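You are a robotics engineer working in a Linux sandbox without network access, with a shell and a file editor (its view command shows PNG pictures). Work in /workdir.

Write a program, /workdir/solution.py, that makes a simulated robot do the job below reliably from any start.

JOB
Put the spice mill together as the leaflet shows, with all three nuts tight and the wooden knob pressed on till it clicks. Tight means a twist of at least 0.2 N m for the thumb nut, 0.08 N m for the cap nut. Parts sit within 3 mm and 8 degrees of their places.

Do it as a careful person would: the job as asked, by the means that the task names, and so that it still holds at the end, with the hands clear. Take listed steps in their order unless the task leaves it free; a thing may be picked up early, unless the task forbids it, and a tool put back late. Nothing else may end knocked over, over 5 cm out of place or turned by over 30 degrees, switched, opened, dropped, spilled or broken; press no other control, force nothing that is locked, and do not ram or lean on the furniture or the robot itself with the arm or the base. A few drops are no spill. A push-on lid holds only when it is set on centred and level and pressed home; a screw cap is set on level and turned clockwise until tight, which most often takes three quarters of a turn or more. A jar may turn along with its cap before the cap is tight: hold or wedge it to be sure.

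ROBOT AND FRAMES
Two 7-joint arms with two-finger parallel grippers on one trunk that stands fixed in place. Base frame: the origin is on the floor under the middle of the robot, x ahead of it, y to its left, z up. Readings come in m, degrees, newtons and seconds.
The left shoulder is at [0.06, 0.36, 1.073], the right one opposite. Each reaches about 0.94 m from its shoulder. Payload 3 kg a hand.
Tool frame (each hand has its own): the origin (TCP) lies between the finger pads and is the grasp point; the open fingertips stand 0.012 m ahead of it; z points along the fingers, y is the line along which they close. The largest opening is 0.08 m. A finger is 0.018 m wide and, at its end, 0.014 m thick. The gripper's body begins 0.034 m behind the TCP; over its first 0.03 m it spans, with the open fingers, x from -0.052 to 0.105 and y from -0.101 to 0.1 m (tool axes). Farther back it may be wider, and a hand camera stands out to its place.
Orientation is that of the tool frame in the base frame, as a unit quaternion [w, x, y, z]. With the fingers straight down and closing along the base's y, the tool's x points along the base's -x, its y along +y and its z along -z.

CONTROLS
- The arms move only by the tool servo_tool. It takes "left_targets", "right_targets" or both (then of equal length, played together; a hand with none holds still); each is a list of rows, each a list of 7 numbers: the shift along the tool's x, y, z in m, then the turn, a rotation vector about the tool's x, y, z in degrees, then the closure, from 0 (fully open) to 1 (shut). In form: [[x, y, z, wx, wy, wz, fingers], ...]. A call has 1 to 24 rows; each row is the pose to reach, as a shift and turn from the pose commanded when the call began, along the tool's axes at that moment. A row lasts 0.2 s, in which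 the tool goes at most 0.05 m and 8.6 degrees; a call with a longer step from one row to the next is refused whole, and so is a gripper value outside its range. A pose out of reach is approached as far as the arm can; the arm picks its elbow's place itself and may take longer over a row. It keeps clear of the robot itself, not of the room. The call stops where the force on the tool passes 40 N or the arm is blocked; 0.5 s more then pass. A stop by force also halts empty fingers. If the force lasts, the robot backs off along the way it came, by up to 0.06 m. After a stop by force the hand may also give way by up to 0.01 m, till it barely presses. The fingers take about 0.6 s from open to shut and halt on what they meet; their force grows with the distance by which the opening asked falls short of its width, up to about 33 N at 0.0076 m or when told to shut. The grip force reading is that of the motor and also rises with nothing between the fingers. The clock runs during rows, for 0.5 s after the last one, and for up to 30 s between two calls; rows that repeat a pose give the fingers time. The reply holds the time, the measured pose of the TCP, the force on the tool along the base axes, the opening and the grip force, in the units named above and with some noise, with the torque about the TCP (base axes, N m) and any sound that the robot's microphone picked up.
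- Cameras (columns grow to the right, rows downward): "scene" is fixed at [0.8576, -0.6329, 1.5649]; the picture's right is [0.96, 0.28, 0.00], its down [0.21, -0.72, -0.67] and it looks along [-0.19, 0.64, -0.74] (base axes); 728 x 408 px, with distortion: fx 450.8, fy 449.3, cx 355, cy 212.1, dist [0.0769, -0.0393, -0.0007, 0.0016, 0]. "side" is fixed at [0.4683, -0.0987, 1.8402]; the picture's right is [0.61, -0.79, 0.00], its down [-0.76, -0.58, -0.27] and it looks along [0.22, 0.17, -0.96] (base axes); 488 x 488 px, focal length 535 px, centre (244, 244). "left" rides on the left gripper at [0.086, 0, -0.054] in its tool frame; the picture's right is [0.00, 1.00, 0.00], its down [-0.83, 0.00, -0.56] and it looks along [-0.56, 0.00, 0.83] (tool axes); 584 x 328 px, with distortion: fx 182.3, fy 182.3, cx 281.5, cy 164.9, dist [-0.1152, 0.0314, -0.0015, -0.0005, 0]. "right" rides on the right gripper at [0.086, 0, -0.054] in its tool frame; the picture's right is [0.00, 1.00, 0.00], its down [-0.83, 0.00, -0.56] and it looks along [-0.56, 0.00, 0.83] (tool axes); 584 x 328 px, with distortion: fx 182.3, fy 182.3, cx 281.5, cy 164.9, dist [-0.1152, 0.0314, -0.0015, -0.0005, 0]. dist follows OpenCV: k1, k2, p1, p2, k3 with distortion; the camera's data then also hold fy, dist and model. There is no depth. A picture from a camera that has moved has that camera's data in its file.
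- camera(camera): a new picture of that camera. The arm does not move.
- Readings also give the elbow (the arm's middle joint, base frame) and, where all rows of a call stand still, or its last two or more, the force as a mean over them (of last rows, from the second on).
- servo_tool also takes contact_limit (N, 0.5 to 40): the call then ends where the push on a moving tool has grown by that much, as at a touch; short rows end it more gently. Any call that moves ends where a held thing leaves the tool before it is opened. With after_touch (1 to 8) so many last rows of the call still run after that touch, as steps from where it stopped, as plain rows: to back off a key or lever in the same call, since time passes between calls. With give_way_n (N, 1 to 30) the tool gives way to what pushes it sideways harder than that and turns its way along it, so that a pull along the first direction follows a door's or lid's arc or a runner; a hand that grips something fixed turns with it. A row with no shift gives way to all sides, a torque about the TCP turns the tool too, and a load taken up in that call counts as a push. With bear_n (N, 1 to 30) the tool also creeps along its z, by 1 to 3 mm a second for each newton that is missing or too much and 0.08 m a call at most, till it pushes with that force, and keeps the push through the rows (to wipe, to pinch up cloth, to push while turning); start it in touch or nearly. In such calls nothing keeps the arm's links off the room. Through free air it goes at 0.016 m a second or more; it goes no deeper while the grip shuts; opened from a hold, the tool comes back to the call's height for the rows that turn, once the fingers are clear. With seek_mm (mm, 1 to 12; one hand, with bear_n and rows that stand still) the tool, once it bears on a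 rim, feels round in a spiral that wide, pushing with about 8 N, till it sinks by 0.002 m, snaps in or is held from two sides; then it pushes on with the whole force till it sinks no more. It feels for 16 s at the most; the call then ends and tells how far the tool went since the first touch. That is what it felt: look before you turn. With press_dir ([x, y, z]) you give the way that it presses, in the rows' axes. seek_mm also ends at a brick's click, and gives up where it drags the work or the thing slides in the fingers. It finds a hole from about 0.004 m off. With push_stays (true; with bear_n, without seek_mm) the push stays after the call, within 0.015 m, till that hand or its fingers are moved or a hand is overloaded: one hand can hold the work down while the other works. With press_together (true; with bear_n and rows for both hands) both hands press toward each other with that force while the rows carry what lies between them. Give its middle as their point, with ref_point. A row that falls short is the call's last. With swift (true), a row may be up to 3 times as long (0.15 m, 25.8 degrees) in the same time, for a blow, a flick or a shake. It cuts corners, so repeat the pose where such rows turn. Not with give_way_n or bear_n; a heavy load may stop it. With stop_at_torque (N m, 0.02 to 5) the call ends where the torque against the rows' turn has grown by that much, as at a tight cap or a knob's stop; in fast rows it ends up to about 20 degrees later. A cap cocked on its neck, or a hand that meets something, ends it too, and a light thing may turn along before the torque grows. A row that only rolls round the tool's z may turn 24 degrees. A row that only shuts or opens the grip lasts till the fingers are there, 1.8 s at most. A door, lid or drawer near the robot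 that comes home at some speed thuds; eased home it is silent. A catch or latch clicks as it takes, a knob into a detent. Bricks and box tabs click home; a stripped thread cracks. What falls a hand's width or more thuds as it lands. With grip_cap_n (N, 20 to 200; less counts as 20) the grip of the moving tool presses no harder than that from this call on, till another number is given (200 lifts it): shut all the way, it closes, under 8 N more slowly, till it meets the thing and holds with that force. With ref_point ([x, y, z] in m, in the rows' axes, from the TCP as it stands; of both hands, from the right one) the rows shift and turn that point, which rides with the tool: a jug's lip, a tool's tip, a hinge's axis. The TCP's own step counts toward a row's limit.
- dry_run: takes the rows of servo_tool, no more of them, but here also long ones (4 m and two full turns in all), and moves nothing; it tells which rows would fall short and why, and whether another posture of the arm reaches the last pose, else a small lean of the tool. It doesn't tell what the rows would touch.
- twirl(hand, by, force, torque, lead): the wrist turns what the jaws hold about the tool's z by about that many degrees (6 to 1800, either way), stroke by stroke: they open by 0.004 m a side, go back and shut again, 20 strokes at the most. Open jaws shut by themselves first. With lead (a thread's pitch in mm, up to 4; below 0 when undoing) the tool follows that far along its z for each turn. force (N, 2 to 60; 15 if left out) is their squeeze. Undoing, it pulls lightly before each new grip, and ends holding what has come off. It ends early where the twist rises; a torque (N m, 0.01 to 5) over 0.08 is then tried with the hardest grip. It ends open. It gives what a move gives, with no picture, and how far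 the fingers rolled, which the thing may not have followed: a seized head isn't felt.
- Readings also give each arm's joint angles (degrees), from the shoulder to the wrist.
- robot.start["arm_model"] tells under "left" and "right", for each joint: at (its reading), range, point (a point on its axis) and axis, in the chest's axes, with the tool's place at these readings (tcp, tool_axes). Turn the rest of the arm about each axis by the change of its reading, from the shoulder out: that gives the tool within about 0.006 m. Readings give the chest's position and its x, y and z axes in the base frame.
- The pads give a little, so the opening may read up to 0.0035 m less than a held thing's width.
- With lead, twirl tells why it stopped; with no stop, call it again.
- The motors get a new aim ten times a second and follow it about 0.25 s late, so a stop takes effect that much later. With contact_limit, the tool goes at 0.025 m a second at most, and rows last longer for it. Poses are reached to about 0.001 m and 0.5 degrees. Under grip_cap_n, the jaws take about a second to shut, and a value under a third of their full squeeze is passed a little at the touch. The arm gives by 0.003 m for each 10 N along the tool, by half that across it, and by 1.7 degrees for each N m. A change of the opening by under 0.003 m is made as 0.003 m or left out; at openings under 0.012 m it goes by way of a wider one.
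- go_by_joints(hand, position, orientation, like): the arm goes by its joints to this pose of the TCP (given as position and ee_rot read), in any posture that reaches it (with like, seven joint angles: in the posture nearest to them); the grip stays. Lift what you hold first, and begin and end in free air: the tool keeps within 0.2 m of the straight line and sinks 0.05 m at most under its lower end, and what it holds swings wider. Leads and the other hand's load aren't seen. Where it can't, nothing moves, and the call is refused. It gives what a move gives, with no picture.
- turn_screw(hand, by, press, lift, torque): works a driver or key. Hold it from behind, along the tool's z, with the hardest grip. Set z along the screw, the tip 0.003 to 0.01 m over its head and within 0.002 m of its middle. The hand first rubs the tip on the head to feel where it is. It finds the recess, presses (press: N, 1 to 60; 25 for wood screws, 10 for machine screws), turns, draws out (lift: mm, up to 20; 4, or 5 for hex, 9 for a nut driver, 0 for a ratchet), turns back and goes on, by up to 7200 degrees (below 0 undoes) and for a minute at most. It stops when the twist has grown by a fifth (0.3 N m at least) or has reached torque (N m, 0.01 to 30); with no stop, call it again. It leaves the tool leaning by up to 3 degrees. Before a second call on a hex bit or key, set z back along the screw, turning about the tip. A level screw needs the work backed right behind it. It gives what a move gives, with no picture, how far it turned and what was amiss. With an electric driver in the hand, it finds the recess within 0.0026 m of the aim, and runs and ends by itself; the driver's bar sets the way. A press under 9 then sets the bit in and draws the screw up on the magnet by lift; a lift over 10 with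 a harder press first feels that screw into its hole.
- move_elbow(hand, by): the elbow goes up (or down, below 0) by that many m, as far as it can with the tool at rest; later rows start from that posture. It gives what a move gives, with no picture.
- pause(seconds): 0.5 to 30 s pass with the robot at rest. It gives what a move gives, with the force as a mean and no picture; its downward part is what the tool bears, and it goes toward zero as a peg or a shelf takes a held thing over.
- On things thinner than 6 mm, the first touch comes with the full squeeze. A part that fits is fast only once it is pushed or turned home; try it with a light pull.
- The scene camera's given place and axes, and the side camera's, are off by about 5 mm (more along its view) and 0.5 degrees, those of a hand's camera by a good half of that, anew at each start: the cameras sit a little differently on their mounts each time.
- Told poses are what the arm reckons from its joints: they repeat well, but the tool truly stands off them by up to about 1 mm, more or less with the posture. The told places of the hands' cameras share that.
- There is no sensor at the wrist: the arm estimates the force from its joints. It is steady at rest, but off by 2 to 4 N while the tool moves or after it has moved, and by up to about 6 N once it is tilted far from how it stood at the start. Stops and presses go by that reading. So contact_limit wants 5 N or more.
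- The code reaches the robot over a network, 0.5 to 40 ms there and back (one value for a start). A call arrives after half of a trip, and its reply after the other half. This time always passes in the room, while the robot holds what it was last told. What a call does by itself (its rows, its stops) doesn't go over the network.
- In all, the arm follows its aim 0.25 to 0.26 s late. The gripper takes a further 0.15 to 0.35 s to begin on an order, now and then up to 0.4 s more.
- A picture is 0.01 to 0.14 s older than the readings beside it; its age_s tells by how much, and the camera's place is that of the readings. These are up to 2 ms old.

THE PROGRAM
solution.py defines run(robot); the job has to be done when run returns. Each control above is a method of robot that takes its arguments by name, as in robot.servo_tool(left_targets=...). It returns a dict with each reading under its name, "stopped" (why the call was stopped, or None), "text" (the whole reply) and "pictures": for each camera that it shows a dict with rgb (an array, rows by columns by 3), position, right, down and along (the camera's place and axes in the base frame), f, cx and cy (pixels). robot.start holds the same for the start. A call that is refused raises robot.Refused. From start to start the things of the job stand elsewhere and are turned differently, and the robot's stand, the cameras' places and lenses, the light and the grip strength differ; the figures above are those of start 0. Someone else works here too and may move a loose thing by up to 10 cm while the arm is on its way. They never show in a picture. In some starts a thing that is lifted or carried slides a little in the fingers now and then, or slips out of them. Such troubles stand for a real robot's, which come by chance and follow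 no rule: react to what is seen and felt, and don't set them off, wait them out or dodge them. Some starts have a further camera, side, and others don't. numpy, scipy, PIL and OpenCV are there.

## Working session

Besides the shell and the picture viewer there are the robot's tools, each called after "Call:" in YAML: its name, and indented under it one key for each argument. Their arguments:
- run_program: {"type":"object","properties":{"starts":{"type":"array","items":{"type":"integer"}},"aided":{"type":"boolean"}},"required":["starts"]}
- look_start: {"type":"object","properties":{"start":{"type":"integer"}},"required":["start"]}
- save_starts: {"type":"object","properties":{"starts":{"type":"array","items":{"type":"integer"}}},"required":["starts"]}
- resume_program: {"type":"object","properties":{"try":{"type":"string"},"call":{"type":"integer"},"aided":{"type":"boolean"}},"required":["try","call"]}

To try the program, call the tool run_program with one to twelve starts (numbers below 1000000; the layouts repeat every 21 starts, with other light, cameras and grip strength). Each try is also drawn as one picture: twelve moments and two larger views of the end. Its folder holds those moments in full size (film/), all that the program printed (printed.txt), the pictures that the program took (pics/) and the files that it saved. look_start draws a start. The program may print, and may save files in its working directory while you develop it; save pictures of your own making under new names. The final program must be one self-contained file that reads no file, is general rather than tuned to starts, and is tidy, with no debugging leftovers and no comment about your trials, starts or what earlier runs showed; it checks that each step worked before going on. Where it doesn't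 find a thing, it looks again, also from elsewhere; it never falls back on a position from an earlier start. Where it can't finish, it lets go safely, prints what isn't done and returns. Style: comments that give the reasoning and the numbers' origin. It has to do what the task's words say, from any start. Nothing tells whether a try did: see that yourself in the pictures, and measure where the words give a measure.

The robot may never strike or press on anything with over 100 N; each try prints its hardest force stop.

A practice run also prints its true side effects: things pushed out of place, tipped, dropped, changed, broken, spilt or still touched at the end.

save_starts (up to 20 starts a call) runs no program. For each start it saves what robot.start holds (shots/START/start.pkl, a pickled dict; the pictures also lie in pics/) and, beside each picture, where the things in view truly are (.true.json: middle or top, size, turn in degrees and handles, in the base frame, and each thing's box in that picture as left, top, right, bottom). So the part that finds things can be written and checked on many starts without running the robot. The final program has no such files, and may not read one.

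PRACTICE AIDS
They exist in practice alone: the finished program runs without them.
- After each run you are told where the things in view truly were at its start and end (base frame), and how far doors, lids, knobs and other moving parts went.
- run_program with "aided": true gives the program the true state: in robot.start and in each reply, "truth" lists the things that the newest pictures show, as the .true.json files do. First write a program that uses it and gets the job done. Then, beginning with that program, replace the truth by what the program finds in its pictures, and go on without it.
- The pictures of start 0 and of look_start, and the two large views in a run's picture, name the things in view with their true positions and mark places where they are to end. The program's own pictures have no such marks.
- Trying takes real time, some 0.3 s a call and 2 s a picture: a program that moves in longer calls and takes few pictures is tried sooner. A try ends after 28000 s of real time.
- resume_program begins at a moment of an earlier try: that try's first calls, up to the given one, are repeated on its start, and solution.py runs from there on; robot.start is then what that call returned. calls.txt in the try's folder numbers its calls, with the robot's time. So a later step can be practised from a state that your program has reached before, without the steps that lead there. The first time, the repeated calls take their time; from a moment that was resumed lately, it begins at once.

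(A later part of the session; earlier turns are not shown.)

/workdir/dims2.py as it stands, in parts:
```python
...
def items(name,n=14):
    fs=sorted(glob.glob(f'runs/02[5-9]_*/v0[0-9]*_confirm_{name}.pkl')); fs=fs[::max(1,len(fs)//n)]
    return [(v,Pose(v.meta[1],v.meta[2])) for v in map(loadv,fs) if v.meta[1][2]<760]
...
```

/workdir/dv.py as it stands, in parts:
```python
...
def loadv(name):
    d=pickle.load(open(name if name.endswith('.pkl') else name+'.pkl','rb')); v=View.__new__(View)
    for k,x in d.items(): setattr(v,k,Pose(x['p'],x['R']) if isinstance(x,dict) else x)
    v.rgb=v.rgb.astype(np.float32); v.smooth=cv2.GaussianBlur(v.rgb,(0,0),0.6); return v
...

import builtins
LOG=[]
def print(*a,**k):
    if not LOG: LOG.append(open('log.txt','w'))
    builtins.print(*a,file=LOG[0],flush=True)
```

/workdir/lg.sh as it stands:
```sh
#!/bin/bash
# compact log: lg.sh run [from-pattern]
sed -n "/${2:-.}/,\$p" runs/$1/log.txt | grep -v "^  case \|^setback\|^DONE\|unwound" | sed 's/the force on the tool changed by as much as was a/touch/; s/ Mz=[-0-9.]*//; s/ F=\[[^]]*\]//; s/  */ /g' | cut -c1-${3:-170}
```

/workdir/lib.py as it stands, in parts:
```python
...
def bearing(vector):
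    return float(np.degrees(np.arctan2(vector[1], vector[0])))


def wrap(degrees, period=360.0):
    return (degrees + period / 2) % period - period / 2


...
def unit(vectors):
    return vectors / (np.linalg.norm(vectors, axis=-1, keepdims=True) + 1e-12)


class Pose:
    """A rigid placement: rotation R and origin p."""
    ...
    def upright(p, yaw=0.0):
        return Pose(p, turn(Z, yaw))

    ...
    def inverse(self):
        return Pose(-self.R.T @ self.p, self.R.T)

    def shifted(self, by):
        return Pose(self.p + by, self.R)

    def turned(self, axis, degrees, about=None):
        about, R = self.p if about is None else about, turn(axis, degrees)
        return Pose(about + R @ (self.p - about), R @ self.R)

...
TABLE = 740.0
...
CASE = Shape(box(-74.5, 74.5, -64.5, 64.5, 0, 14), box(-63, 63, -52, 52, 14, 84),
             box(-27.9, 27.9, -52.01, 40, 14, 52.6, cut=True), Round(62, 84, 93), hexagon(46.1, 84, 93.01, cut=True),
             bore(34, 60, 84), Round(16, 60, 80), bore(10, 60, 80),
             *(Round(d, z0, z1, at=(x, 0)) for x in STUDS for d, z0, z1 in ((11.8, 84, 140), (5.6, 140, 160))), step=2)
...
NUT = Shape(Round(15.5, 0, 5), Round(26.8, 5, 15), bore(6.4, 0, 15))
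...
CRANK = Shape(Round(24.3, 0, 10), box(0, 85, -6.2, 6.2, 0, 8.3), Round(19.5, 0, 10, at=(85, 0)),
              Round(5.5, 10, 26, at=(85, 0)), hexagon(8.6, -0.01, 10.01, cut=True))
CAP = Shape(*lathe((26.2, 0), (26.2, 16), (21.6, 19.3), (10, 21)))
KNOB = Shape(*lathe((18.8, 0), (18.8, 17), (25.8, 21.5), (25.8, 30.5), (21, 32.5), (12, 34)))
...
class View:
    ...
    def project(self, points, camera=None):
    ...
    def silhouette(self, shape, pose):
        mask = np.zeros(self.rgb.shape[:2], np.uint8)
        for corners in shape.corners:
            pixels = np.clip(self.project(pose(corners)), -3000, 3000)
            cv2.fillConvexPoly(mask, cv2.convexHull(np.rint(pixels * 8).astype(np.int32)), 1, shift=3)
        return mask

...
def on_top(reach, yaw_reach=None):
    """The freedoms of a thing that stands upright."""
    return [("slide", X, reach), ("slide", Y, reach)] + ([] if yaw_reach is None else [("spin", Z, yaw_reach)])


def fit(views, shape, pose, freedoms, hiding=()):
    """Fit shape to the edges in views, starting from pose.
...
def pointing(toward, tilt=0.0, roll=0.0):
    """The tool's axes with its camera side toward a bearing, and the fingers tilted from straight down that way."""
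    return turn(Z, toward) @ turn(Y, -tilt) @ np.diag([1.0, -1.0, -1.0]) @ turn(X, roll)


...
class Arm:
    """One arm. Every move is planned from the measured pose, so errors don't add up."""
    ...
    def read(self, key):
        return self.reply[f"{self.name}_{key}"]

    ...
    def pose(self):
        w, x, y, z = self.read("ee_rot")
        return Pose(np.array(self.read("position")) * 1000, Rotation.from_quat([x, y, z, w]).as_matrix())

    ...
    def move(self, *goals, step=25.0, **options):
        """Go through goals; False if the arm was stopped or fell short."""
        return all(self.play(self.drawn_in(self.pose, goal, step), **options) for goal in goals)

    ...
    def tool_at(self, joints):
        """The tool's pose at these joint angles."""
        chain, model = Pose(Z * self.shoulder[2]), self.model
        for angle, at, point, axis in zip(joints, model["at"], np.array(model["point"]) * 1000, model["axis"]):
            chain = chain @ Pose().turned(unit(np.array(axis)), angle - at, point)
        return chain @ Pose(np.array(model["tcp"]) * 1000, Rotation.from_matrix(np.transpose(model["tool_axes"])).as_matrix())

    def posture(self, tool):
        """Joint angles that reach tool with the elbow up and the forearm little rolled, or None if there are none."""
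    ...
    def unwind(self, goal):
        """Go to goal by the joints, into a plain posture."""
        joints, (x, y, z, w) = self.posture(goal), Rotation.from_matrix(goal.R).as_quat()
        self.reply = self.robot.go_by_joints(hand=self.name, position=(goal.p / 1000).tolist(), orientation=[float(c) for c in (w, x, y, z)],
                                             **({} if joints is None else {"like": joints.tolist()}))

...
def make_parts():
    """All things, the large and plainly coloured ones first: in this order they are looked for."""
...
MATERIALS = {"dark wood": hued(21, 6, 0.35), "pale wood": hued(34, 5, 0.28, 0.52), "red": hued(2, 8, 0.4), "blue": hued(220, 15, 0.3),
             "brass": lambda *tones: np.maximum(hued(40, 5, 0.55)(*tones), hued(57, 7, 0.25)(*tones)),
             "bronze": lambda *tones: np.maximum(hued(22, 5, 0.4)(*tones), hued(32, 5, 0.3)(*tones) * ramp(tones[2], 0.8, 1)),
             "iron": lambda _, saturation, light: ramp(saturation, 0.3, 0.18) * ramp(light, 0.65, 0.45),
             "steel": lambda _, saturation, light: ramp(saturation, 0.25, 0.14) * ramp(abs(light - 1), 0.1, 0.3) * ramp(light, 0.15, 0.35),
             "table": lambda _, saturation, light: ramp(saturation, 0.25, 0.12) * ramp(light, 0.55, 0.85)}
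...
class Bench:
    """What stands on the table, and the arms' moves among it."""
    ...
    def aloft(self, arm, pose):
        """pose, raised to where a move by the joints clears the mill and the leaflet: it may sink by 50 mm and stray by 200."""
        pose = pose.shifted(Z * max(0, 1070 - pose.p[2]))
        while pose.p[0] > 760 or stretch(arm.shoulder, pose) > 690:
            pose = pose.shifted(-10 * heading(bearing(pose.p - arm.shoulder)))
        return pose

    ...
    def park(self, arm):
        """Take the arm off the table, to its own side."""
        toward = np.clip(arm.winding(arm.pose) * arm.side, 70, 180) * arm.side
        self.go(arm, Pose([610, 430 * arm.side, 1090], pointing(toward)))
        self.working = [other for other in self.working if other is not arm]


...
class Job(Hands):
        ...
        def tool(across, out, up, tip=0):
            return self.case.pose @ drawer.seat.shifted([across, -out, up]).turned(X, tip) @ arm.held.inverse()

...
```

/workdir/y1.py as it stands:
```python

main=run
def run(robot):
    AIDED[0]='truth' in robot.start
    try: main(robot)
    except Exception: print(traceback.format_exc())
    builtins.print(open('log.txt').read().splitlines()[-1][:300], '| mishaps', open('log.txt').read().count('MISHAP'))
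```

View /tmp/a.png

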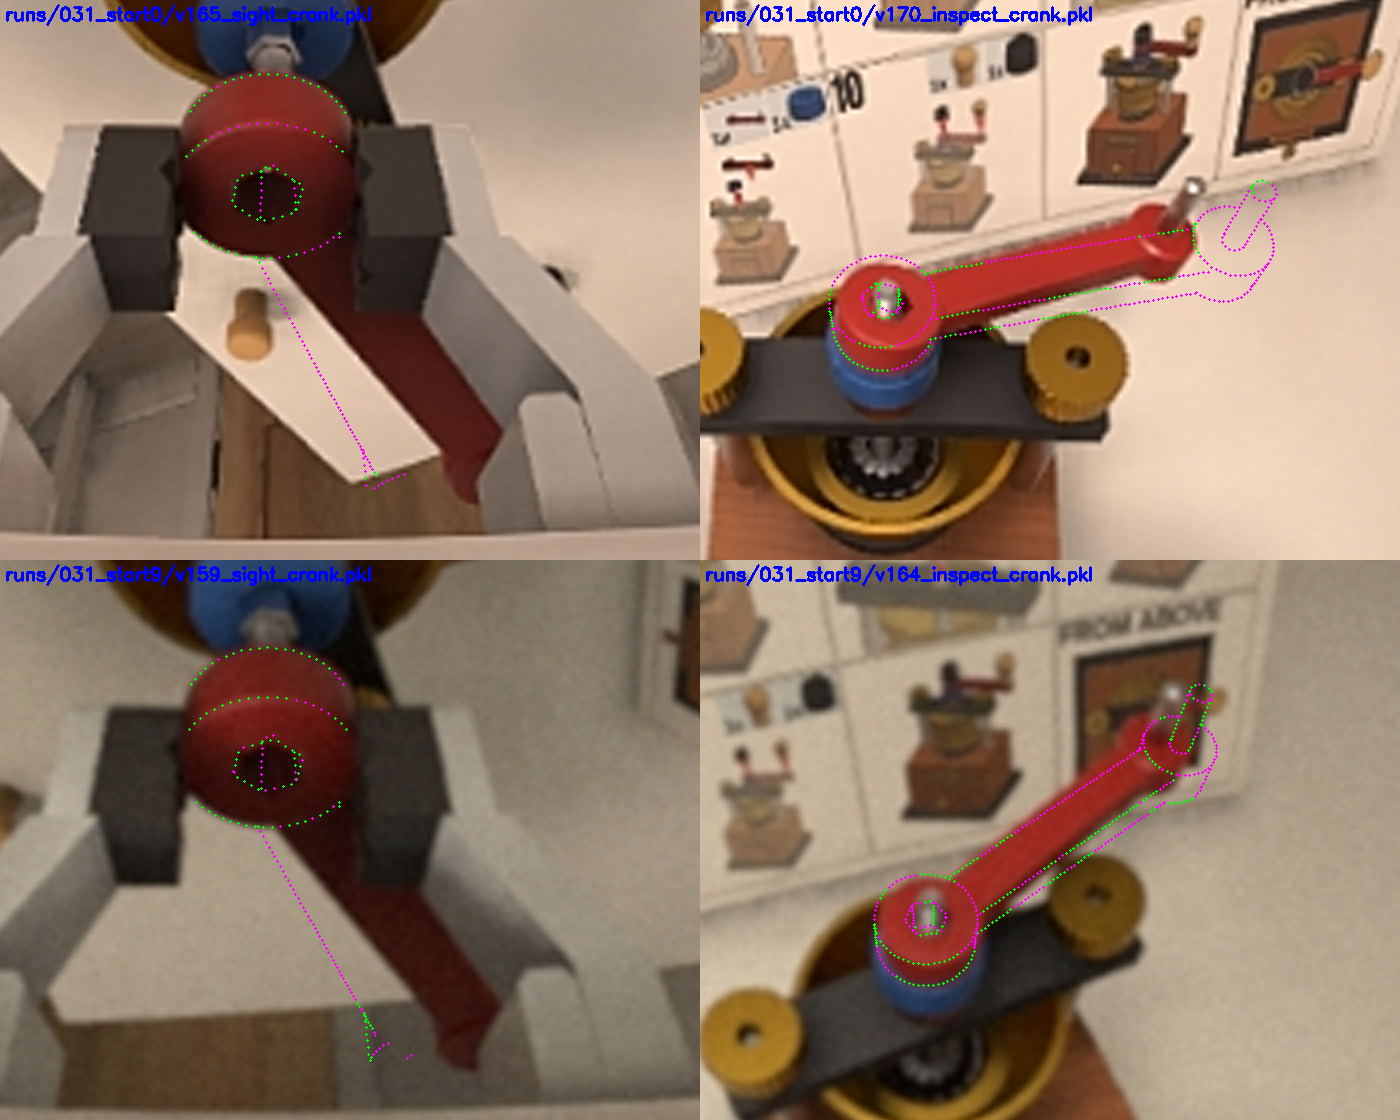

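```bash
cd /workdir && ./lg.sh 031_start4 . 230 | grep -v "twirl\|confirm.*q 0.[6-9]\|found.*err [0-3]\.[0-9] " | head -150
```

```text
#1 survey t=41 cpu=1 {}
mount left [ 2.34 -0.23 2.06] [-0.28 0.27 0.23] [780. 47.6 740. ] yaw -76.7 lean 0.0 0.9
mount right [-0.51 -1.87 -0.47] [-0.33 0.15 0.23] [781.4 46.6 740. ] yaw -76.8 lean 0.0 0.91
plan crank at [652.9 4.1 740. ] yaw -79.3 lean 0.0: left cost 0.2 tilt 35->35 wind -19->-39 goal [676.7 -99.2 740. ] yaw -99.3 lean 0.0 t=102
 grasped t=137 p=[668.5 -78.4 767.1] w=5.0 g=41.8 5.9
 draw t=124 p=[ 608.9 -429.6 1090.4] w=80.0 g=0.1 [-25.37 9.23 0. ] 0.25 [-45.4 -46. 30.7] yaw 90.0 lean 130.0
 drawn t=174 p=[703.5 85.4 771.2] w=56.4 g=0.1 [-25.37 9.23 0. ] [-22.95 5.68 0.5 ]
 unwind t=177 p=[652.6 80.3 790.7] w=56.4 g=0.1 [32.9, 49.8, 3.3, 91.3, -117.1, 20.7, -48.6]
 truth case [758. 52. 740.] tilt 0 | in case [0. 0. 0.] 0
plan drawer at [596.3 248.6 740. ] yaw -98.8 lean 0.0: right cost 2.1 tilt 45->45 wind -9->13 goal [694.6 37.9 754. ] yaw -77.1 lean 0.0 t=184
 grasped t=195 p=[594.6 248.2 770.2] w=59.5 g=42.1 59
 #36 sight drawer moved [ 0. -0.2 0. ] 0.3 q 0.69 | slid [-1.1 -0. 1.4] q 0.80 w=59.5
 slide t=207 p=[634.6 24.2 785.4] w=59.5 g=41.8 drawer True 0 0
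 slid t=211 p=[691.3 36.2 784.3] w=59.5 g=42.1 drawer [ 0.33 -13.47 0.09]
 truth drawer [694.6 37.2 754. ] tilt 0 | in case [ 0.2 -65.1 14. ] -1
 pushed t=223 p=[683.8 36.1 788.4] w=35.7 g=0.1 touch drawer -0.39
 truth drawer [707.7 39.7 754. ] tilt 0 | in case [ 0.7 -51.8 14. ] 0
plan shaft at [782.3 224.5 747. ] yaw 16.8 lean 0.0: left cost 0.3 tilt 35->35 wind 7->-27 goal [759.2 52.3 800.5] yaw -17.2 lean 0.0 t=225
 #45 confirm shaft moved [ 0.1 -0.7] 0.0 lean 0 q 0.59
 grasped t=243 p=[781.8 223.5 847. ] w=9.0 g=41.8 9.4
 #49 sight shaft moved [ 0.2 -0.6 0. ] 0.0 q 0.66 | slid [ 0.5 -0.7 1. ] q 0.65 w=9.0
 insert t=253 p=[756.6 53.3 900. ] w=9.0 g=41.9 shaft -0.5 [0. 0. 0.] 0
 #53 inspect shaft high -0.4 lean 0 q 0.70
 truth shaft [758. 52. 800.] tilt 0 | in case [ 0. 0. 60.] -30
plan cone at [741.7 310.2 740. ] yaw 16.1 lean 0.0: left cost 2.8 tilt 42->42 wind 36->3 goal [757.6 54.3 830. ] yaw -16.6 lean 0.0 t=259
 #58 confirm cone moved [ 0.1 -0. ] 0.0 lean 0 q 0.59
 grasped t=272 p=[736.6 305.7 761.6] w=23.9 g=42.0 25.5
 #60 sight cone moved [1.2 0.4 0. ] 0.0 q 0.60 | slid [ 0.4 0.4 -3.8] q 0.74 w=22.9
 insert t=290 p=[749.9 52.2 863.6] w=22.9 g=41.8 touch cone 14.22 [0. 0. 0.] 0
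 insert t=295 p=[750.8 51. 864. ] w=22.9 g=42.0 touch cone 14.62 [0. 0. 0.] 10
 insert t=300 p=[750.5 53.2 863.5] w=22.9 g=41.8 touch cone 14.12 [0. 0. 0.] -10
 insert t=305 p=[750.6 49.8 852.6] w=22.9 g=41.9 cone 3.22 [0. 0. 0.] 20
 #67 inspect cone high -1.0 lean 0 q 0.82
 truth cone [758. 52. 824.] tilt 0 | in case [ 0. 0. 84.] -39
plan ring at [634.4 345.5 740. ] yaw 56.2 lean 0.0: left cost 4.7 tilt 50->50 wind 86->13 goal [757.6 54.3 824. ] yaw -17.0 lean 0.0 t=313
 grasped t=326 p=[635.1 338.7 766.3] w=44.6 g=42.2 44.6
MISHAP Mishap('the left arm was held up on its way, or lost its load') ["t=332 p=[716.7 138.6 986.8] w=7.1 g=0.0 the held thing left the tool; the commanded pose {'heard': 'thud'}"]
 truth ring [662. 222. 738.] tilt 78 | in case [-187.2 -55.3 -2. ] -145
 unwind t=338 p=[ 717. 138.3 1032.6] w=8.1 g=0.0 [81.8, 38.8, -65.8, 110.2, -20.4, 28.5, -99.4]
#77 survey t=376 cpu=56 {'ring': (668, 216, 740, 90)}
 unwind t=389 p=[567.9 237.6 803.7] w=80.0 g=0.1 [-53.7, 46.6, 56.3, 134.0, -140.5, 27.5, -75.6]
 #91 examined ring 0.58 [677.5 215.5 762.3] yaw 172.7 lean 90.0[err 9.5 22d tilt 90]
 found ring 0.43 [677.5 215.5 762.3] yaw 172.7 lean 90.0[err 9.5 22d tilt 90]
plan ring at [677.5 215.5 762.3] yaw 172.7 lean 90.0: None
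plan ring at [677.5 215.5 762.3] yaw 172.7 lean 90.0: right cost 8.9 tilt 50->30 wind -7->-90 goal [650. 218.1 743.9] yaw 90.0 lean 10.0 t=400
 grasped t=424 p=[665.5 216.3 764.7] w=51.5 g=42.2 48
MISHAP Mishap('the right arm was held up on its way, or lost its load') ['t=427 p=[665.3 216.8 832.2] w=41.5 g=0.1 the held thing left the tool; the commanded pose ']
 truth ring [669. 217. 740.] tilt 90 | in case [-180.8 -49.6 0. ] 110
 unwind t=448 p=[ 611.4 430.3 1088.4] w=80.0 g=0.0 [76.8, 22.1, -91.8, 114.1, 23.9, 68.4, -134.6]
#102 survey t=466 cpu=67 {'ring': (669, 217, 740, 90)}
 unwind t=480 p=[569.4 243. 804.9] w=80.0 g=0.0 [-51.1, 43.6, 53.7, 133.2, -140.2, 24.8, -72.8]
 #116 examined ring 0.58 [657.7 219.3 762.3] yaw -6.4 lean 90.0[err 11.5 21d tilt 90]
 found ring 0.74 [657.7 219.3 762.3] yaw -6.4 lean 90.0[err 11.5 21d tilt 90]
plan ring at [657.7 219.3 762.3] yaw -6.4 lean 90.0: None
plan ring at [657.7 219.3 762.3] yaw -6.4 lean 90.0: right cost 8.8 tilt 50->30 wind -6->-90 goal [650. 221.9 764.8] yaw 90.0 lean 170.0 t=492
 grasped t=514 p=[667.1 217.2 764.1] w=51.5 g=41.7 48
 unwind t=530 p=[ 610.8 429.6 1089.9] w=80.0 g=0.0 [76.9, 22.5, -92.1, 113.9, 24.2, 68.9, -134.7]
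 unwind t=546 p=[551.2 243.1 803. ] w=80.0 g=0.1 [114.3, -58.1, -116.0, 139.3, -139.2, 36.6, -88.1]
 unwind t=558 p=[632.3 278.9 804.3] w=80.0 g=0.1 [121.4, -57.1, -122.6, 124.5, -131.7, 26.2, -95.7]
 #130 examined ring 0.65 [648.9 225.6 740. ] yaw 26.3 lean 0.0[err 1.6 -1d tilt 180]
plan ring at [648.9 225.6 740. ] yaw 26.3 lean 0.0: right cost 3.7 tilt 50->50 wind -4->13 goal [757.5 52.8 824. ] yaw 42.9 lean 0.0 t=566
 unwind t=566 p=[607.1 174.5 805. ] w=80.0 g=0.1 [-2.0, 32.6, 16.2, 118.4, -144.5, 10.2, -41.8]
 grasped t=594 p=[644.3 224.8 765.3] w=44.6 g=42.0 44.6
 #138 sight ring moved [1.5 0.6 0. ] 0.0 q 0.79 | slid [ 1.5 0.6 -0.1] q 0.78 w=44.6
 insert t=615 p=[751.3 50.2 849.2] w=44.6 g=41.7 touch ring -0.09 [0. 0. 0.] 0
 #142 inspect ring high 0.3 lean 0 q 0.93
 truth ring [758. 52. 824.] tilt 180 | in case [ 0. 0. 84.] -1
plan hopper at [902.1 307.1 740. ] yaw 0.0 lean 0.0: left cost 0.3 tilt 43->43 wind 0->-17 goal [759.1 52. 837. ] yaw -17.1 lean 0.0 t=621
 unwind t=621 p=[641.7 8.3 917.6] w=50.8 g=0.0 [-9.0, 36.4, 41.2, 110.1, -110.3, 21.1, -81.2]
 grasped t=638 p=[902.8 266.8 778.8] w=4.3 g=42.1 4.0
MISHAP Mishap('the left arm was held up on its way, or lost its load') ['t=642 p=[902.3 266.7 897.2] w=0.0 g=32.3 the held thing left the tool; the commanded pose ']
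 truth hopper [914. 268. 740.] tilt 0 | in case [-175.4 200.6 0. ] -25
#152 survey t=682 cpu=91 {'ring': (758, 52, 824, 180)}
 #163 examined hopper 0.82 [912.7 268.9 740. ] yaw 0.0 lean 0.0[err 1.6 0d tilt 0]
plan hopper at [912.7 268.9 740. ] yaw 0.0 lean 0.0: left cost 0.6 tilt 43->43 wind -20->-17 goal [758.6 52.2 837. ] yaw 2.9 lean 0.0 t=695
 grasped t=710 p=[899.6 233.4 779.2] w=4.3 g=42.0 4.0
 #170 sight hopper moved [ 0.9 -0.6 0. ] 0.0 q 0.70 | slid [ 0.4 -2. 2. ] q 0.84 w=4.3
 insert t=726 p=[744.5 17.1 876.5] w=4.3 g=41.6 hopper 0.27 [0. 0. 0.] 0
 #174 inspect hopper high 0.7 lean 0 q 0.88
 truth hopper [758. 52. 837.] tilt 0 | in case [ 0. 0. 97.] -21
plan bridge at [ 838.1 -151.5 740. ] yaw 104.0 lean 0.0: None
plan spacer at [ 761.6 -154.9 740. ] yaw 0.0 lean 0.0: right cost 0.5 tilt 35->35 wind 10->20 goal [650. 180. 740.] yaw 10.0 lean 0.0 t=733
 grasped t=752 p=[ 761. -153.9 757.2] w=26.7 g=41.2 27.8
plan bush at [ 757.2 -100.3 740. ] yaw 0.0 lean 0.0: right cost 0.4 tilt 35->35 wind 30->20 goal [630. 0. 740.] yaw -10.0 lean 0.0 t=768
 grasped t=785 p=[ 757.3 -101.5 766.2] w=22.3 g=42.5 23.4
plan second thumb nut at [ 778.3 -222.4 740. ] yaw 0.0 lean 0.0: right cost 0.5 tilt 35->35 wind 0->30 goal [ 730. -220. 740.] yaw 30.0 lean 0.0 t=797
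 grasped t=809 p=[ 777.1 -223.9 758.6] w=25.4 g=41.6 26.8
 rake t=820 p=[ 730.2 -220.7 807.2] w=31.6 g=0.0 30 1.4
plan bridge at [ 807.4 -158.6 740. ] yaw 104.2 lean 0.0: right cost 8.2 tilt 10->10 wind -76->-77 goal [757.5 53.8 880. ] yaw 102.9 lean 0.0 t=830
 grasped t=844 p=[ 815.4 -184.4 757.4] w=25.4 g=41.9 26
 #200 sight bridge moved [ 0.2 -0.1 0. ] 0.6 q 0.82 | slid [ 0.5 -1.3 1. ] q 0.95 w=25.4
 insert t=856 p=[764. 24.8 897.5] w=25.4 g=41.5 bridge 0.11 [0. 0. 0.] 0
 #204 inspect bridge high -0.1 lean 0 q 0.91
 truth bridge [758. 51. 880.] tilt 0 | in case [ 1. -0.2 140. ] 0
plan bush at [ 6.304e+02 -4.000e-01 7.400e+02] yaw -10.1 lean 0.0: right cost 3.1 tilt 35->35 wind 20->13 goal [759. 52.3 880. ] yaw -17.2 lean 0.0 t=866
 grasped t=878 p=[ 6.304e+02 -3.000e-01 7.665e+02] w=22.3 g=42.1 23.4
 #211 sight bush moved [-0.2 0.1 0. ] 0.0 q 0.95 | slid [-0. 0.2 0.4] q 0.96 w=22.3
 insert t=892 p=[758.9 52.6 906.2] w=22.3 g=41.9 bush -0.3 [0. 0. 0.] 0
 #215 inspect bush high 2.4 lean 0 q 0.83
 truth bush [759. 52. 880.] tilt 0 | in case [ 0.2 1. 140. ] -46
plan thumb nut at [ 813.5 -311.8 740. ] yaw 0.0 lean 0.0: right cost 0.2 tilt 35->35 wind -10->13 goal [747.2 100.8 896. ] yaw 22.8 lean 0.0 t=897
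 grasped t=911 p=[ 812.9 -311.4 758.5] w=25.4 g=41.7 26.8
 #222 sight thumb nut moved [0.7 0.9 0. ] 0.0 q 0.95 | slid [0.7 0.9 0. ] q 0.95 w=25.4
 insert t=925 p=[746.8 100.1 914.6] w=25.4 g=41.8 touch thumb nut 6.11 [0. 0. 0.] 0
 #226 inspect thumb nut high 0.6 lean 0 q 0.97
 truth thumb nut [ 731. -220. 740.] tilt 0 | in case [259. -87.5 0. ] 0
 truth second thumb nut [747. 100. 896.] tilt 0 | in case [-4.92e+01 1.00e-01 1.56e+02] 15
plan second thumb nut at [ 730.3 -220.3 740. ] yaw 30.1 lean 0.0: right cost 0.5 tilt 35->35 wind 30->13 goal [769.9 3.1 896. ] yaw 12.8 lean 0.0 t=930
 grasped t=945 p=[ 731.6 -218.9 759.7] w=25.4 g=42.6 26.8
 unwind t=947 p=[ 730.9 -218.8 784.7] w=25.4 g=42.0 [7.6, 53.7, -9.6, 87.5, -104.9, -23.2, -93.3]
MISHAP Refused('it found no way there; nothing moved') ["t=949 p=[ 730. -219.3 961.9] w=25.4 g=42.4 {'right hand out of reach, approached as far as the arm can': 'row 8 (row 8: joint 5, 6 at its end (1 is at the shoulder); short b
Traceback (most recent call last):
 File "solution.py", line 1707, in attempt
 step(*things)
 ~~~~^^^^^^^^^
 File "solution.py", line 1516, in mount
 self.travel(arm, tool.shifted(Z * (part.entry + 8 - part.short)), tool)
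 ~~~~~~~~~~~^^^^^^^^^^^^^^^^^^^^^^^^^^^^^^^^^^^^^^^^^^^^^^^^^^^^^^^^^^^^
 File "solution.py", line 1008, in travel
 self.go(arm, goal, *then)
 ~~~~~~~^^^^^^^^^^^^^^^^^^
 File "solution.py", line 998, in go
 arm.unwind(self.aloft(arm, goal))
 ~~~~~~~~~~^^^^^^^^^^^^^^^^^^^^^^^
 File "solution.py", line 597, in unwind
 self.reply = self.robot.go_by_joints(hand=self.name, position=(goal.p / 1000).tolist(), orientation=[float(c) for c in (w, x, y, z)],
 ~~~~~~~~~~~~~~~~~~~~~~~^^^^^^^^^^^^^^^^^^^^^^^^^^^^^^^^^^^^^^^^^^^^^^^^^^^^^^^^^^^^^^^^^^^^^^^^^^^^^^^^^^^^^^^^^^^^^^^^^
Refused: it found no way there; nothing moved

 truth thumb nut [ 730. -219. 942.] tilt 1 | in case [257.8 -88.2 202. ] 0
 truth second thumb nut [747. 100. 896.] tilt 0 | in case [-4.92e+01 1.00e-01 1.56e+02] 15
 unwind t=962 p=[ 731.6 -220.2 809.8] w=80.0 g=0.0 [-0.7, 52.4, 4.9, 80.0, -142.3, -20.8, -61.7]
 unwind t=981 p=[ 609.3 429.7 1089.6] w=80.0 g=0.1 [55.5, 0.6, -63.0, 115.4, 0.8, 64.3, -117.6]
#239 survey t=998 cpu=123 {}
 #247 examined second thumb nut 0.83 [ 732.7 -220. 740. ] yaw 0.0 lean 0.0[err 1.2 0d tilt 0]
plan second thumb nut at [ 732.7 -220. 740. ] yaw 0.0 lean 0.0: right cost 0.5 tilt 35->35 wind 30->13 goal [768.5 4.8 896. ] yaw -17.1 lean 0.0 t=1014
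 grasped t=1029 p=[ 732.6 -220.9 759.5] w=25.4 g=42.0 26.8
 #254 sight second thumb nut moved [-0.4 0.2 0. ] 0.0 q 0.96 | slid [-0.3 0.2 0.3] q 0.97 w=25.4
 insert t=1040 p=[769.9 3. 915.5] w=25.4 g=42.5 touch second thumb nut 6.01 [0. 0. 0.] 0
 #258 inspect second thumb nut high 0.9 lean 0 q 0.96
 truth thumb nut [769. 3. 896.] tilt 0 | in case [ 4.92e+01 -1.00e-01 1.56e+02] -16
 truth second thumb nut [747. 100. 896.] tilt 0 | in case [-50.2 0.3 156. ] 15
 truth thumb nut [768. 2. 890.] tilt 0 | in case [ 50. -0.4 150. ] -41
```

```bash
cd /workdir && ./lg.sh 031_start4 "plan crank at \[67" 200 | grep -v "twirl\|confirm.*q 0.[6-9]\|found.*err [0-3]\.[0-9] " | grep -v "^ *File\|^ *[~^]" | head -60; ls runs/031_start4/ | grep ring; cat > crop.py <<'EOF'
import sys
exec(open('lib.py').read()); exec(open('dv.py').read().split('import builtins')[0])
P=make_parts(); tiles=[]
for f in sys.argv[3:]:
    v=loadv(f); m=v.meta; s=int(sys.argv[2])
    im=cv2.resize(v.rgb.astype(np.uint8),None,fx=s,fy=s,interpolation=cv2.INTER_CUBIC)[...,::-1]
    c=v.project(Pose(m[1],m[2])(P[m[0]].shape.middle))*s
    x,y=np.clip(c.astype(int),[230,230],[im.shape[1]-230,im.shape[0]-230])
    t=im[y-230:y+230,x-230:x+230].copy(); cv2.putText(t,f[-30:],(5,20),0,0.6,(255,0,0),2); tiles.append(t)
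while len(tiles)%3: tiles.append(tiles[0]*0)
cv2.imwrite(sys.argv[1],np.vstack([np.hstack(tiles[i:i+3]) for i in range(0,len(tiles),3)]))
EOF
python3 crop.py /tmp/a.png 4 $(ls runs/031_start4/*confirm_ring* | sed -n '1p;3p') runs/031_start4/v091_ex0.pkl $(ls runs/031_start4/*confirm_ring* | tail -3 | sed -n '1p;3p') runs/031_start4/v116_ex1.pkl
```

```text
plan crank at [678.5 -99.1 740. ] yaw -99.5 lean 0.0: left cost 4.4 tilt 0->0 wind 91->73 goal [758.3 51.1 912. ] yaw -116.9 lean 0.0 t=1504
 grasped t=1523 p=[678. -99. 757.1] w=24.8 g=42.7 23.6
MISHAP Mishap('the left arm was held up on its way, or lost its load') ['t=1526 p=[678.2 -99. 882.5] w=0.0 g=28.2 the held thing left the tool; the commanded pose ']
 truth crank [701.8 -59.6 740. ] tilt 0 | in case [ 96.5 -78. 0. ] -96
#295 survey t=1568 cpu=139 {}
 unwind t=1581 p=[ 572. -107.2 804.7] w=79.4 g=0.1 [-1.2, 33.7, 22.4, 118.7, -150.6, 9.0, -43.5]
 #302 examined crank 0.76 [702.4 -58.7 740. ] yaw -173.9 lean 0.0[err 1.1 0d tilt 0]
plan crank at [702.4 -58.7 740. ] yaw -173.9 lean 0.0: left cost 7.3 tilt 0->0 wind 16->73 goal [756.9 52.6 912. ] yaw -116.9 lean 0.0 t=1592
 grasped t=1613 p=[701.3 -58.2 756.4] w=24.8 g=41.5 23.6
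 #309 sight crank moved [-0.7 -1.2 0. ] -0.2 q 0.72 | slid [-0.5 -0.5 0.6] q 0.72 w=24.8
 insert t=1625 p=[757.8 54.6 928.2] w=24.8 g=41.8 crank -0.19 [0. 0. 0.] 0
 #313 inspect crank high 2.4 lean 11 q 0.86
 truth crank [757.4 50.7 897. ] tilt 10 | in case [ 1.00e-01 -6.00e-01 1.57e+02] -38
plan cap nut at [ 900.2 -298.5 740. ] yaw 0.0 lean 0.0: right cost 0.1 tilt 35->35 wind -10->23 goal [756.4 53.7 928. ] yaw 32.6 lean 0.0 t=1633
 grasped t=1650 p=[ 900.5 -298.4 759. ] w=25.4 g=41.7 26.2
 #320 sight cap nut moved [-0.7 -0. 0. ] 0.0 q 0.88 | slid [0.4 0.3 1.9] q 0.99 w=25.4
 insert t=1662 p=[758.5 51.8 947.7] w=25.4 g=42.2 cap nut 6.7 [0. 0. 0.] 0
 #324 inspect cap nut high 1.1 lean 0 q 0.79
 truth cap nut [757. 50. 928.] tilt 0 | in case [ 0.8 -1.2 188. ] 28
 fenced t=1683 p=[717.8 -29. 910.3] w=25.7 g=0.0 
 truth cap nut [758. 50. 922.] tilt 1 | in case [ 1.2 0.8 182. ] 16
 aim 40.49
 #364 confirm crank moved [ 0.3 -1.3] -11.7 lean 0 q 0.23
MISHAP Mishap('the crank is not where it was') ['t=2035 p=[757.6 51.6 982.1] w=36.0 g=0.0 ']
#366 survey t=2077 cpu=153 {}
 aim 22.57
 aim 0.16
 truth crank [758. 50.2 909. ] tilt 2 | in case [ 1. 0.8 169. ] -1
plan knob at [ 715.2 -299.5 740. ] yaw 0.0 lean 0.0: right cost 0.1 tilt 35->35 wind -10->12 goal [774.2 -31.3 917. ] yaw 22.4 lean 0.0 t=2098
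 grasped t=2114 p=[ 714.7 -299.5 773.3] w=24.5 g=41.2 25.8
 #384 sight knob moved [-0.2 0.1 0. ] 0.0 q 0.76 | slid [0.6 0.4 1.6] q 0.80 w=24.5
 insert t=2128 p=[773. -34.1 950.8] w=24.5 g=41.9 knob -4.5 [0. 0. 0.] 0
 #389 inspect knob high -3.0 lean 0 q 0.74
 truth knob [772. -34. 920.] tilt 2 | in case [ 86.3 -3. 180. ] -23
 press t=2144 p=[779.3 -39.7 961.6] w=0.0 g=32.7 touch {'heard': 'snap'} [ 1.84 -6.39 -13.08]
 truth knob [771. -34. 919.] tilt 2 | in case [ 86.1 -4. 179. ] -24
 aim 2.46
 aim 1.87
 aim 0.3
 truth crank [758. 51.2 909. ] tilt 2 | in case [ -0. 1. 169.] -1
the spice mill is put together
v070_confirm_ring.pkl
v071_confirm_ring.pkl
v072_confirm_ring.pkl
v095_confirm_ring.pkl
v096_confirm_ring.pkl
v097_confirm_ring.pkl
v120_confirm_ring.pkl
v121_confirm_ring.pkl
v122_confirm_ring.pkl
v134_confirm_ring.pkl
v135_confirm_ring.pkl
v136_confirm_ring.pkl
v138_sight_ring.pkl
v142_inspect_ring.pkl
```

View /tmp/a.png

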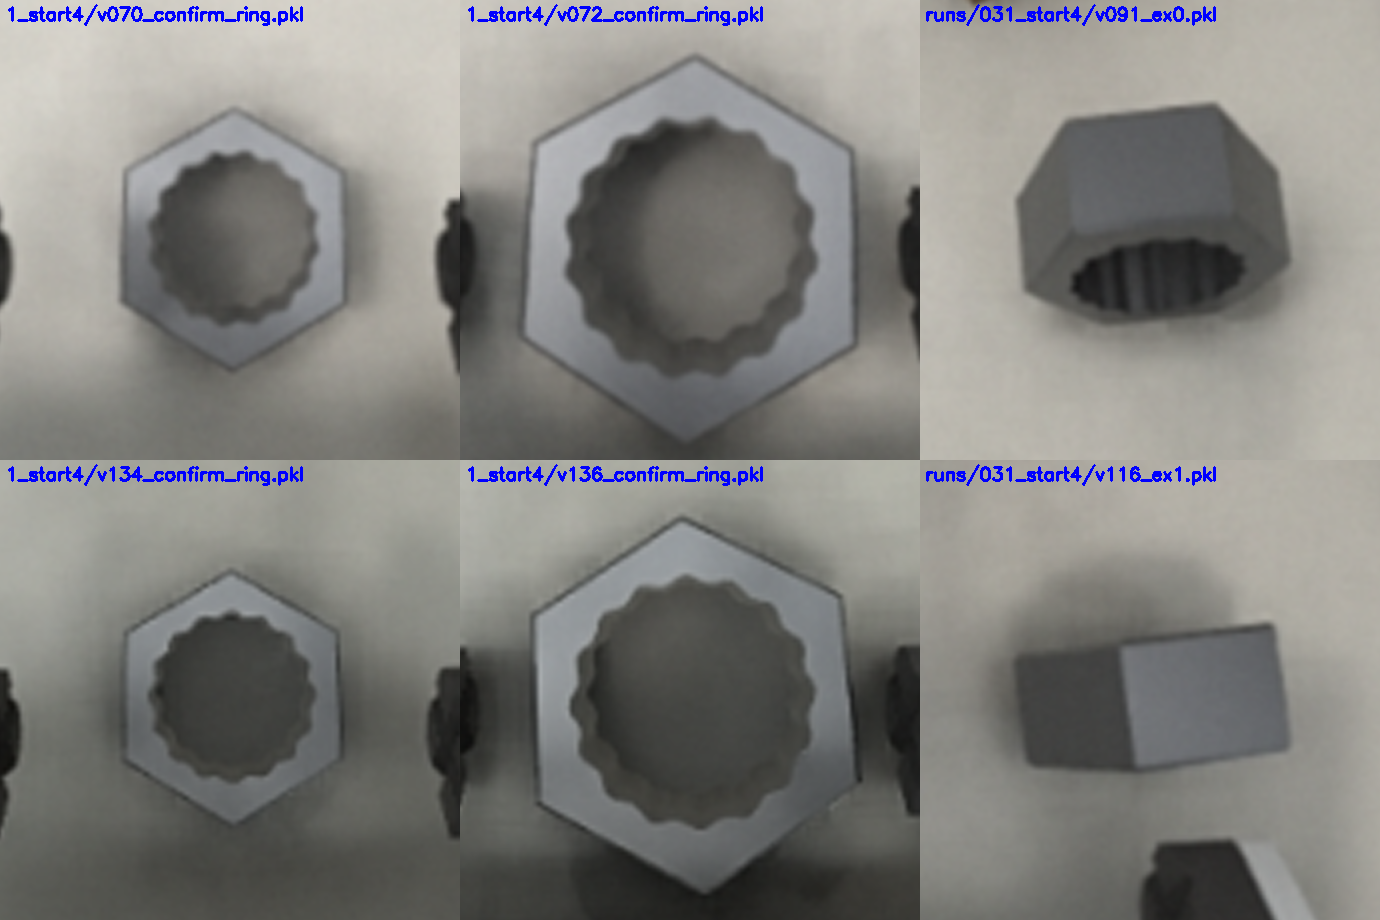

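```bash
cd /workdir && cat > t5.py <<'EOF'
import sys,glob
exec(open('lib.py').read()); exec(open('dv.py').read().split('import builtins')[0])
for f in sorted(glob.glob('runs/03[01]_*/*sight_crank*')):
    v=loadv(f); m=v.meta; p0=Pose.upright(m[1],Pose(m[1],m[2]).yaw); pads=unit(v.tool.R[:,1]*[1,1,0])
    best=max((fit([v],CRANK,p0.turned(Z,d),[("slide",np.cross(pads,Z),2),("slide",pads,1),("spin",Z,3),("spin",p0.R[:,1],3)]) for d in range(-16,17,4)),key=lambda x:x[1])
    g=lambda P: round(wrap(bearing(v.tool.R[:,1])+90-P.yaw,180),1)
    print(f,'planned',g(p0),'seen',g(best[0]),'lean',round(best[0].lean,1),round(best[1],2),'w',v.width)
EOF
python3 t5.py; grep -h "plan crank" -A9 runs/031_start2/log.txt | cut -c1-150
```

```text
runs/030_start12/v174_sight_crank.pkl planned -19.7 seen -27.9 lean 0.6 0.91 w 22.3
runs/030_start2/v183_sight_crank.pkl planned -20.1 seen -29.3 lean 1.3 0.84 w 22.4
runs/031_start0/v165_sight_crank.pkl planned -19.6 seen -28.6 lean 2.4 0.87 w 22.3
runs/031_start2/v160_sight_crank.pkl planned -19.9 seen -27.3 lean 1.7 0.75 w 22.4
runs/031_start4/v309_sight_crank.pkl planned 10.0 seen 10.2 lean 0.2 0.72 w 24.8
runs/031_start9/v159_sight_crank.pkl planned -19.9 seen -29.2 lean 1.0 0.82 w 22.700000000000003
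plan crank at [583.9 -32.6 740. ] yaw -60.7 lean 0.0: left cost 4.1 tilt 10->10 wind 99->35 goal [782.8  84.4 912. ] yaw -124.7 lean 0.0 t=927
  #156 confirm crank moved [-0.  -1.5] -0.3 lean 0 q 0.74
  #157 confirm crank moved [0.1 0. ] 0.0 lean 0 q 0.86
  #158 confirm crank moved [ 0.2 -0.4] -0.1 lean 0 q 0.86
  grasped t=941 p=[583.5 -34.8 756.4] F=[ 0.8  0.  -1. ] Mz=0.00 w=22.4 g=30.4   23.6
  #160 sight crank moved [-0.7 -1.   0. ] 3.5 q 0.63 | slid [ 0.4 -0.4  1.2] q 0.58 w=22.4
  case [0.89 0.68 0.  ] 0.11 0.9
  insert t=952 p=[784.6  85.3 928.5] F=[-1.2 -2.1  2.9] Mz=-0.11 w=22.4 g=30.2   crank 0.11 [0. 0. 0.] 0
  case [-1.04 -0.81  0.  ] -0.04 0.79
  #164 inspect crank high 1.4 lean 9 q 0.80
```

```bash
cd /workdir && cat > t6.py <<'EOF'
import sys,glob,re
exec(open('lib.py').read()); exec(open('dv.py').read().split('import builtins')[0])
order=["shaft","cone","ring","hopper","bridge","bush","thumb nut","second thumb nut","spacer","crank","cap nut","knob"]
res={}
for d in sorted(glob.glob('runs/031_*')):
    P=make_parts(); last=None; seated=[]
    for name in order:
        fs=sorted(glob.glob(f'{d}/v???_inspect_{name}.pkl')); ss=sorted(glob.glob(f'{d}/v???_sight_{name}.pkl'))
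        if not fs: break
        v=loadv(fs[-1]); s=loadv(ss[-1]); case=Pose(s.meta[3],s.meta[4]); part=P[name]; pose=Pose(v.meta[1],v.meta[2])
        out=[]
        for view in (v,last):
            if view is None: out.append('   -   '); continue
            c,_=fit([view],CASE,case,on_top(3,1.5),seated)
            rest=Pose.upright(pose.p*[1,1,0]+Z*(TABLE+part.seat.p[2]+{NUT:6,CAP:6,KNOB:3}.get(part.shape,0)),pose.yaw)
            hid=[(CASE,c),*seated]
            start,fr=rest.shifted(Z*6),[("slide",Z,14)]
            if name=='crank': start,fr=start.turned(rest.R[:,1],7),[*fr,("spin",rest.R[:,1],7),("spin",Z,4)]
            p,q=fit([view],part.shape,start,fr,hid)
            mask=view.silhouette(part.shape,p); col=MATERIALS[part.material](*view.tones)
            out.append(f"{q:.2f} h{p.p[2]-rest.p[2]:5.1f} c{col[mask>0].mean():.2f}")
        res.setdefault(name,[]).append(' / '.join(out))
        last=v; seated.append((part.shape,pose))
for k,r in res.items():
    print(k); [print('    ',x) for x in r]
EOF
python3 t6.py
```

```text
shaft
     0.79 h -0.7 c0.37 /    -   
     0.73 h -0.9 c0.33 /    -   
     0.70 h -0.4 c0.45 /    -   
     0.66 h  1.1 c0.42 /    -   
cone
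     0.72 h -0.6 c0.18 / 0.55 h -2.4 c0.17
     0.75 h -1.1 c0.21 / 0.45 h -0.6 c0.12
     0.82 h -0.9 c0.33 / 0.36 h 15.0 c0.18
     0.68 h -1.2 c0.25 / 0.34 h 18.4 c0.11
ring
     0.96 h -0.4 c0.36 / 0.65 h-10.9 c0.11
     0.91 h -0.4 c0.42 / 0.70 h-11.1 c0.11
     0.93 h  0.3 c0.44 / 0.42 h -8.6 c0.25
     0.91 h -0.6 c0.46 / 0.47 h-10.5 c0.17
hopper
     0.94 h  0.0 c0.40 / 0.31 h 13.7 c0.00
     0.90 h  0.6 c0.44 / 0.26 h -7.9 c0.00
     0.88 h  0.7 c0.47 / 0.24 h -6.6 c0.00
     0.73 h  0.1 c0.43 / 0.26 h -9.5 c0.00
bridge
     0.84 h  1.4 c0.26 / 0.23 h 11.0 c0.06
     0.94 h  0.7 c0.29 / 0.19 h 14.9 c0.00
     0.91 h -0.2 c0.30 / 0.21 h 13.2 c0.02
     0.92 h  0.7 c0.30 / 0.20 h 13.2 c0.02
bush
     0.89 h  0.9 c0.73 / 0.30 h  9.1 c0.02
     0.90 h  2.6 c0.78 / 0.30 h  7.3 c0.02
     0.84 h  2.1 c0.74 / 0.31 h  7.6 c0.03
     0.95 h  0.4 c0.82 / 0.38 h 14.5 c0.03
thumb nut
     0.95 h  0.3 c0.78 / 0.04 h 21.0 c0.00
     0.96 h  0.8 c0.78 / 0.30 h 19.3 c0.00
     0.97 h  0.6 c0.80 / 0.12 h 14.9 c0.00
     0.95 h  0.2 c0.85 / 0.22 h 13.5 c0.05
second thumb nut
     0.95 h -0.1 c0.79 / 0.19 h 16.0 c0.01
     0.95 h  1.5 c0.82 / 0.32 h-10.5 c0.00
     0.96 h  0.9 c0.81 / 0.20 h 12.5 c0.00
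     0.84 h -0.6 c0.80 / 0.23 h 17.5 c0.00
spacer
     0.71 h  1.2 c0.86 / 0.33 h  4.0 c0.00
     0.79 h  1.5 c0.85 / 0.32 h  7.9 c0.00
     0.85 h  3.2 c0.86 / 0.46 h  5.8 c0.00
     0.86 h  0.0 c0.88 / 0.39 h  3.6 c0.00
crank
     0.50 h  4.9 c0.63 / 0.26 h -5.7 c0.00
     0.79 h  1.3 c0.82 / 0.14 h 17.4 c0.00
     0.86 h  2.4 c0.84 / 0.29 h -2.2 c0.01
     0.76 h  1.5 c0.78 / 0.35 h -5.8 c0.00
cap nut
     0.76 h  1.8 c0.41 / 0.17 h  8.7 c0.01
     0.79 h  1.1 c0.70 / 0.18 h -5.0 c0.00
     0.96 h  0.8 c0.60 / 0.24 h -2.8 c0.01
knob
     0.79 h -3.3 c0.88 / 0.05 h 15.5 c0.00
     0.76 h -3.1 c0.89 / 0.47 h 19.5 c0.21
     0.85 h -2.9 c0.84 / 0.49 h 17.8 c0.21
```

```bash
cd /workdir && grep -h -A1 "unwind t" runs/031_*/log.txt | grep -c unwound; grep -n "MISHAP Refused" runs/031_start4/log.txt | cut -c1-600; cat > t7.py <<'EOF'
import pickle
exec(open('lib.py').read())
class R: start=pickle.load(open('shots/4/start.pkl','rb'))
a=Arm(R,'right'); b=Bench(R)
print(a.model['range'])
j0=np.array([7.6, 53.7, -9.6, 87.5, -104.9, -23.2, -93.3]); T=a.tool_at(j0); print(T.p)
goal=T.shifted(Z*177)
def ik(j,goal):
    low, high = np.transpose(a.model["range"])
    f=lambda q:[*(goal.inverse()@a.tool_at(q)).p,*(3*Rotation.from_matrix((goal.inverse()@a.tool_at(q)).R).as_rotvec(degrees=True)),*((q-j)*0.05)]
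    return least_squares(f,np.clip(j,low+.1,high-.1),bounds=(low,high)).x
j=j0
for k in range(1,9):
    j=ik(j,T.shifted(Z*22*k)); print(j.round(),a.tool_at(j).p.round())
G=b.aloft(a,Pose([770,3,935],pointing(13,35))); e=a.posture(G); print(G.p,e.round())
for s in np.linspace(0,1,9):
    t=a.tool_at(j+(e-j)*s); print(t.p.round(),round(180-t.lean))
EOF
python3 t7.py
```

```text
21
251:MISHAP Refused('it found no way there; nothing moved') ["t=949 p=[ 730.  -219.3  961.9] F=[ 0.7  0.2 -2.1] Mz=-0.17 w=25.4 g=42.4  {'right hand out of reach, approached as far as the arm can': 'row 8 (row 8: joint 5, 6 at its end (1 is at the shoulder); short by 0.013 m and 0.0 degrees)'}"]
[[-164.0, 164.0], [-99.0, 99.0], [-164.0, 164.0], [6.0, 174.0], [-164.0, 164.0], [-33.0, 179.0], [-209.0, 119.0]]
[ 731.05909531 -218.68894425  784.51891977]
[  10.   52.  -13.   87. -107.  -26.  -89.] [ 731. -219.  807.]
[  13.   50.  -16.   87. -110.  -28.  -84.] [ 731. -219.  829.]
[  15.   48.  -19.   86. -112.  -30.  -80.] [ 731. -219.  851.]
[  17.   47.  -22.   86. -114.  -32.  -76.] [ 731. -219.  873.]
[  17.   45.  -21.   84. -120.  -33.  -71.] [ 731. -219.  895.]
[  14.   43.  -16.   82. -130.  -33.  -62.] [ 731. -219.  916.]
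[   9.   41.   -7.   79. -144.  -33.  -52.] [ 731. -219.  938.]
[   0.   40.    8.   76. -163.  -33.  -37.] [ 731. -219.  960.]
[ 752.19243583   -6.1044307  1070.        ] [  30.   27.   -3.   93.  -16.   27. -153.]
[ 731. -219.  960.] 35
[ 747. -143.  991.] 46
[ 764.  -86. 1028.] 54
[ 780.  -48. 1063.] 60
[ 793.  -28. 1090.] 62
[ 800.  -20. 1104.] 60
[ 797.  -18. 1104.] 54
[ 781.  -15. 1091.] 45
[ 752.   -6. 1070.] 35
```

```bash
cd /workdir && cat > y2.py <<'EOF'

def run(robot):
    b=Bench(robot); a=b.arms[1]; b.park(b.arms[0])
    j0=np.array([17,47,-22,86,-114,-30,-76.]); T=a.tool_at(j0)
    G=b.aloft(a,Pose([770,3,935],pointing(13,35)))
    def gbj(P,like):
        x,y,z,w=Rotation.from_matrix(P.R).as_quat()
        a.reply=robot.go_by_joints(hand='right',position=(P.p/1000).tolist(),orientation=[float(c) for c in (w,x,y,z)],**({} if like is None else {'like':list(map(float,like))}))
    for fix in ('none','nolike','down30','tilt','elbow'):
        try:
            gbj(T.shifted(Z*30),j0); print(fix,'start',a.read('joint angles'))
            ok=a.move(a.pose.shifted(Z*170)); print('  rose',ok,a.pose.p.round(),a.read('joint angles'))
            if fix=='down30': a.move(a.pose.shifted(-Z*30))
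            if fix=='tilt': a.move(a.pose.turned(a.pose.R[:,1],10))
            if fix=='elbow': a.reply=robot.move_elbow(hand='right',by=-0.03)
            print('  fixed',a.pose.p.round(),round(180-a.pose.lean),a.read('joint angles'))
            if fix=='nolike': gbj(G,None)
            else: a.unwind(G)
            print('  ok',a.read('joint angles'))
        except robot.Refused as e:
            print('  refused',e); a.move(a.pose.shifted(-Z*60))
            try: a.unwind(G); print('  then ok')
            except robot.Refused as e: print('  again',e)
    builtins.print(open('log.txt').read())
EOF
(cat lib.py dv.py; sed -n '1,/builtins.print(\*a/p' y1.py; cat y2.py) > solution.py
```

```text
(no output)
```

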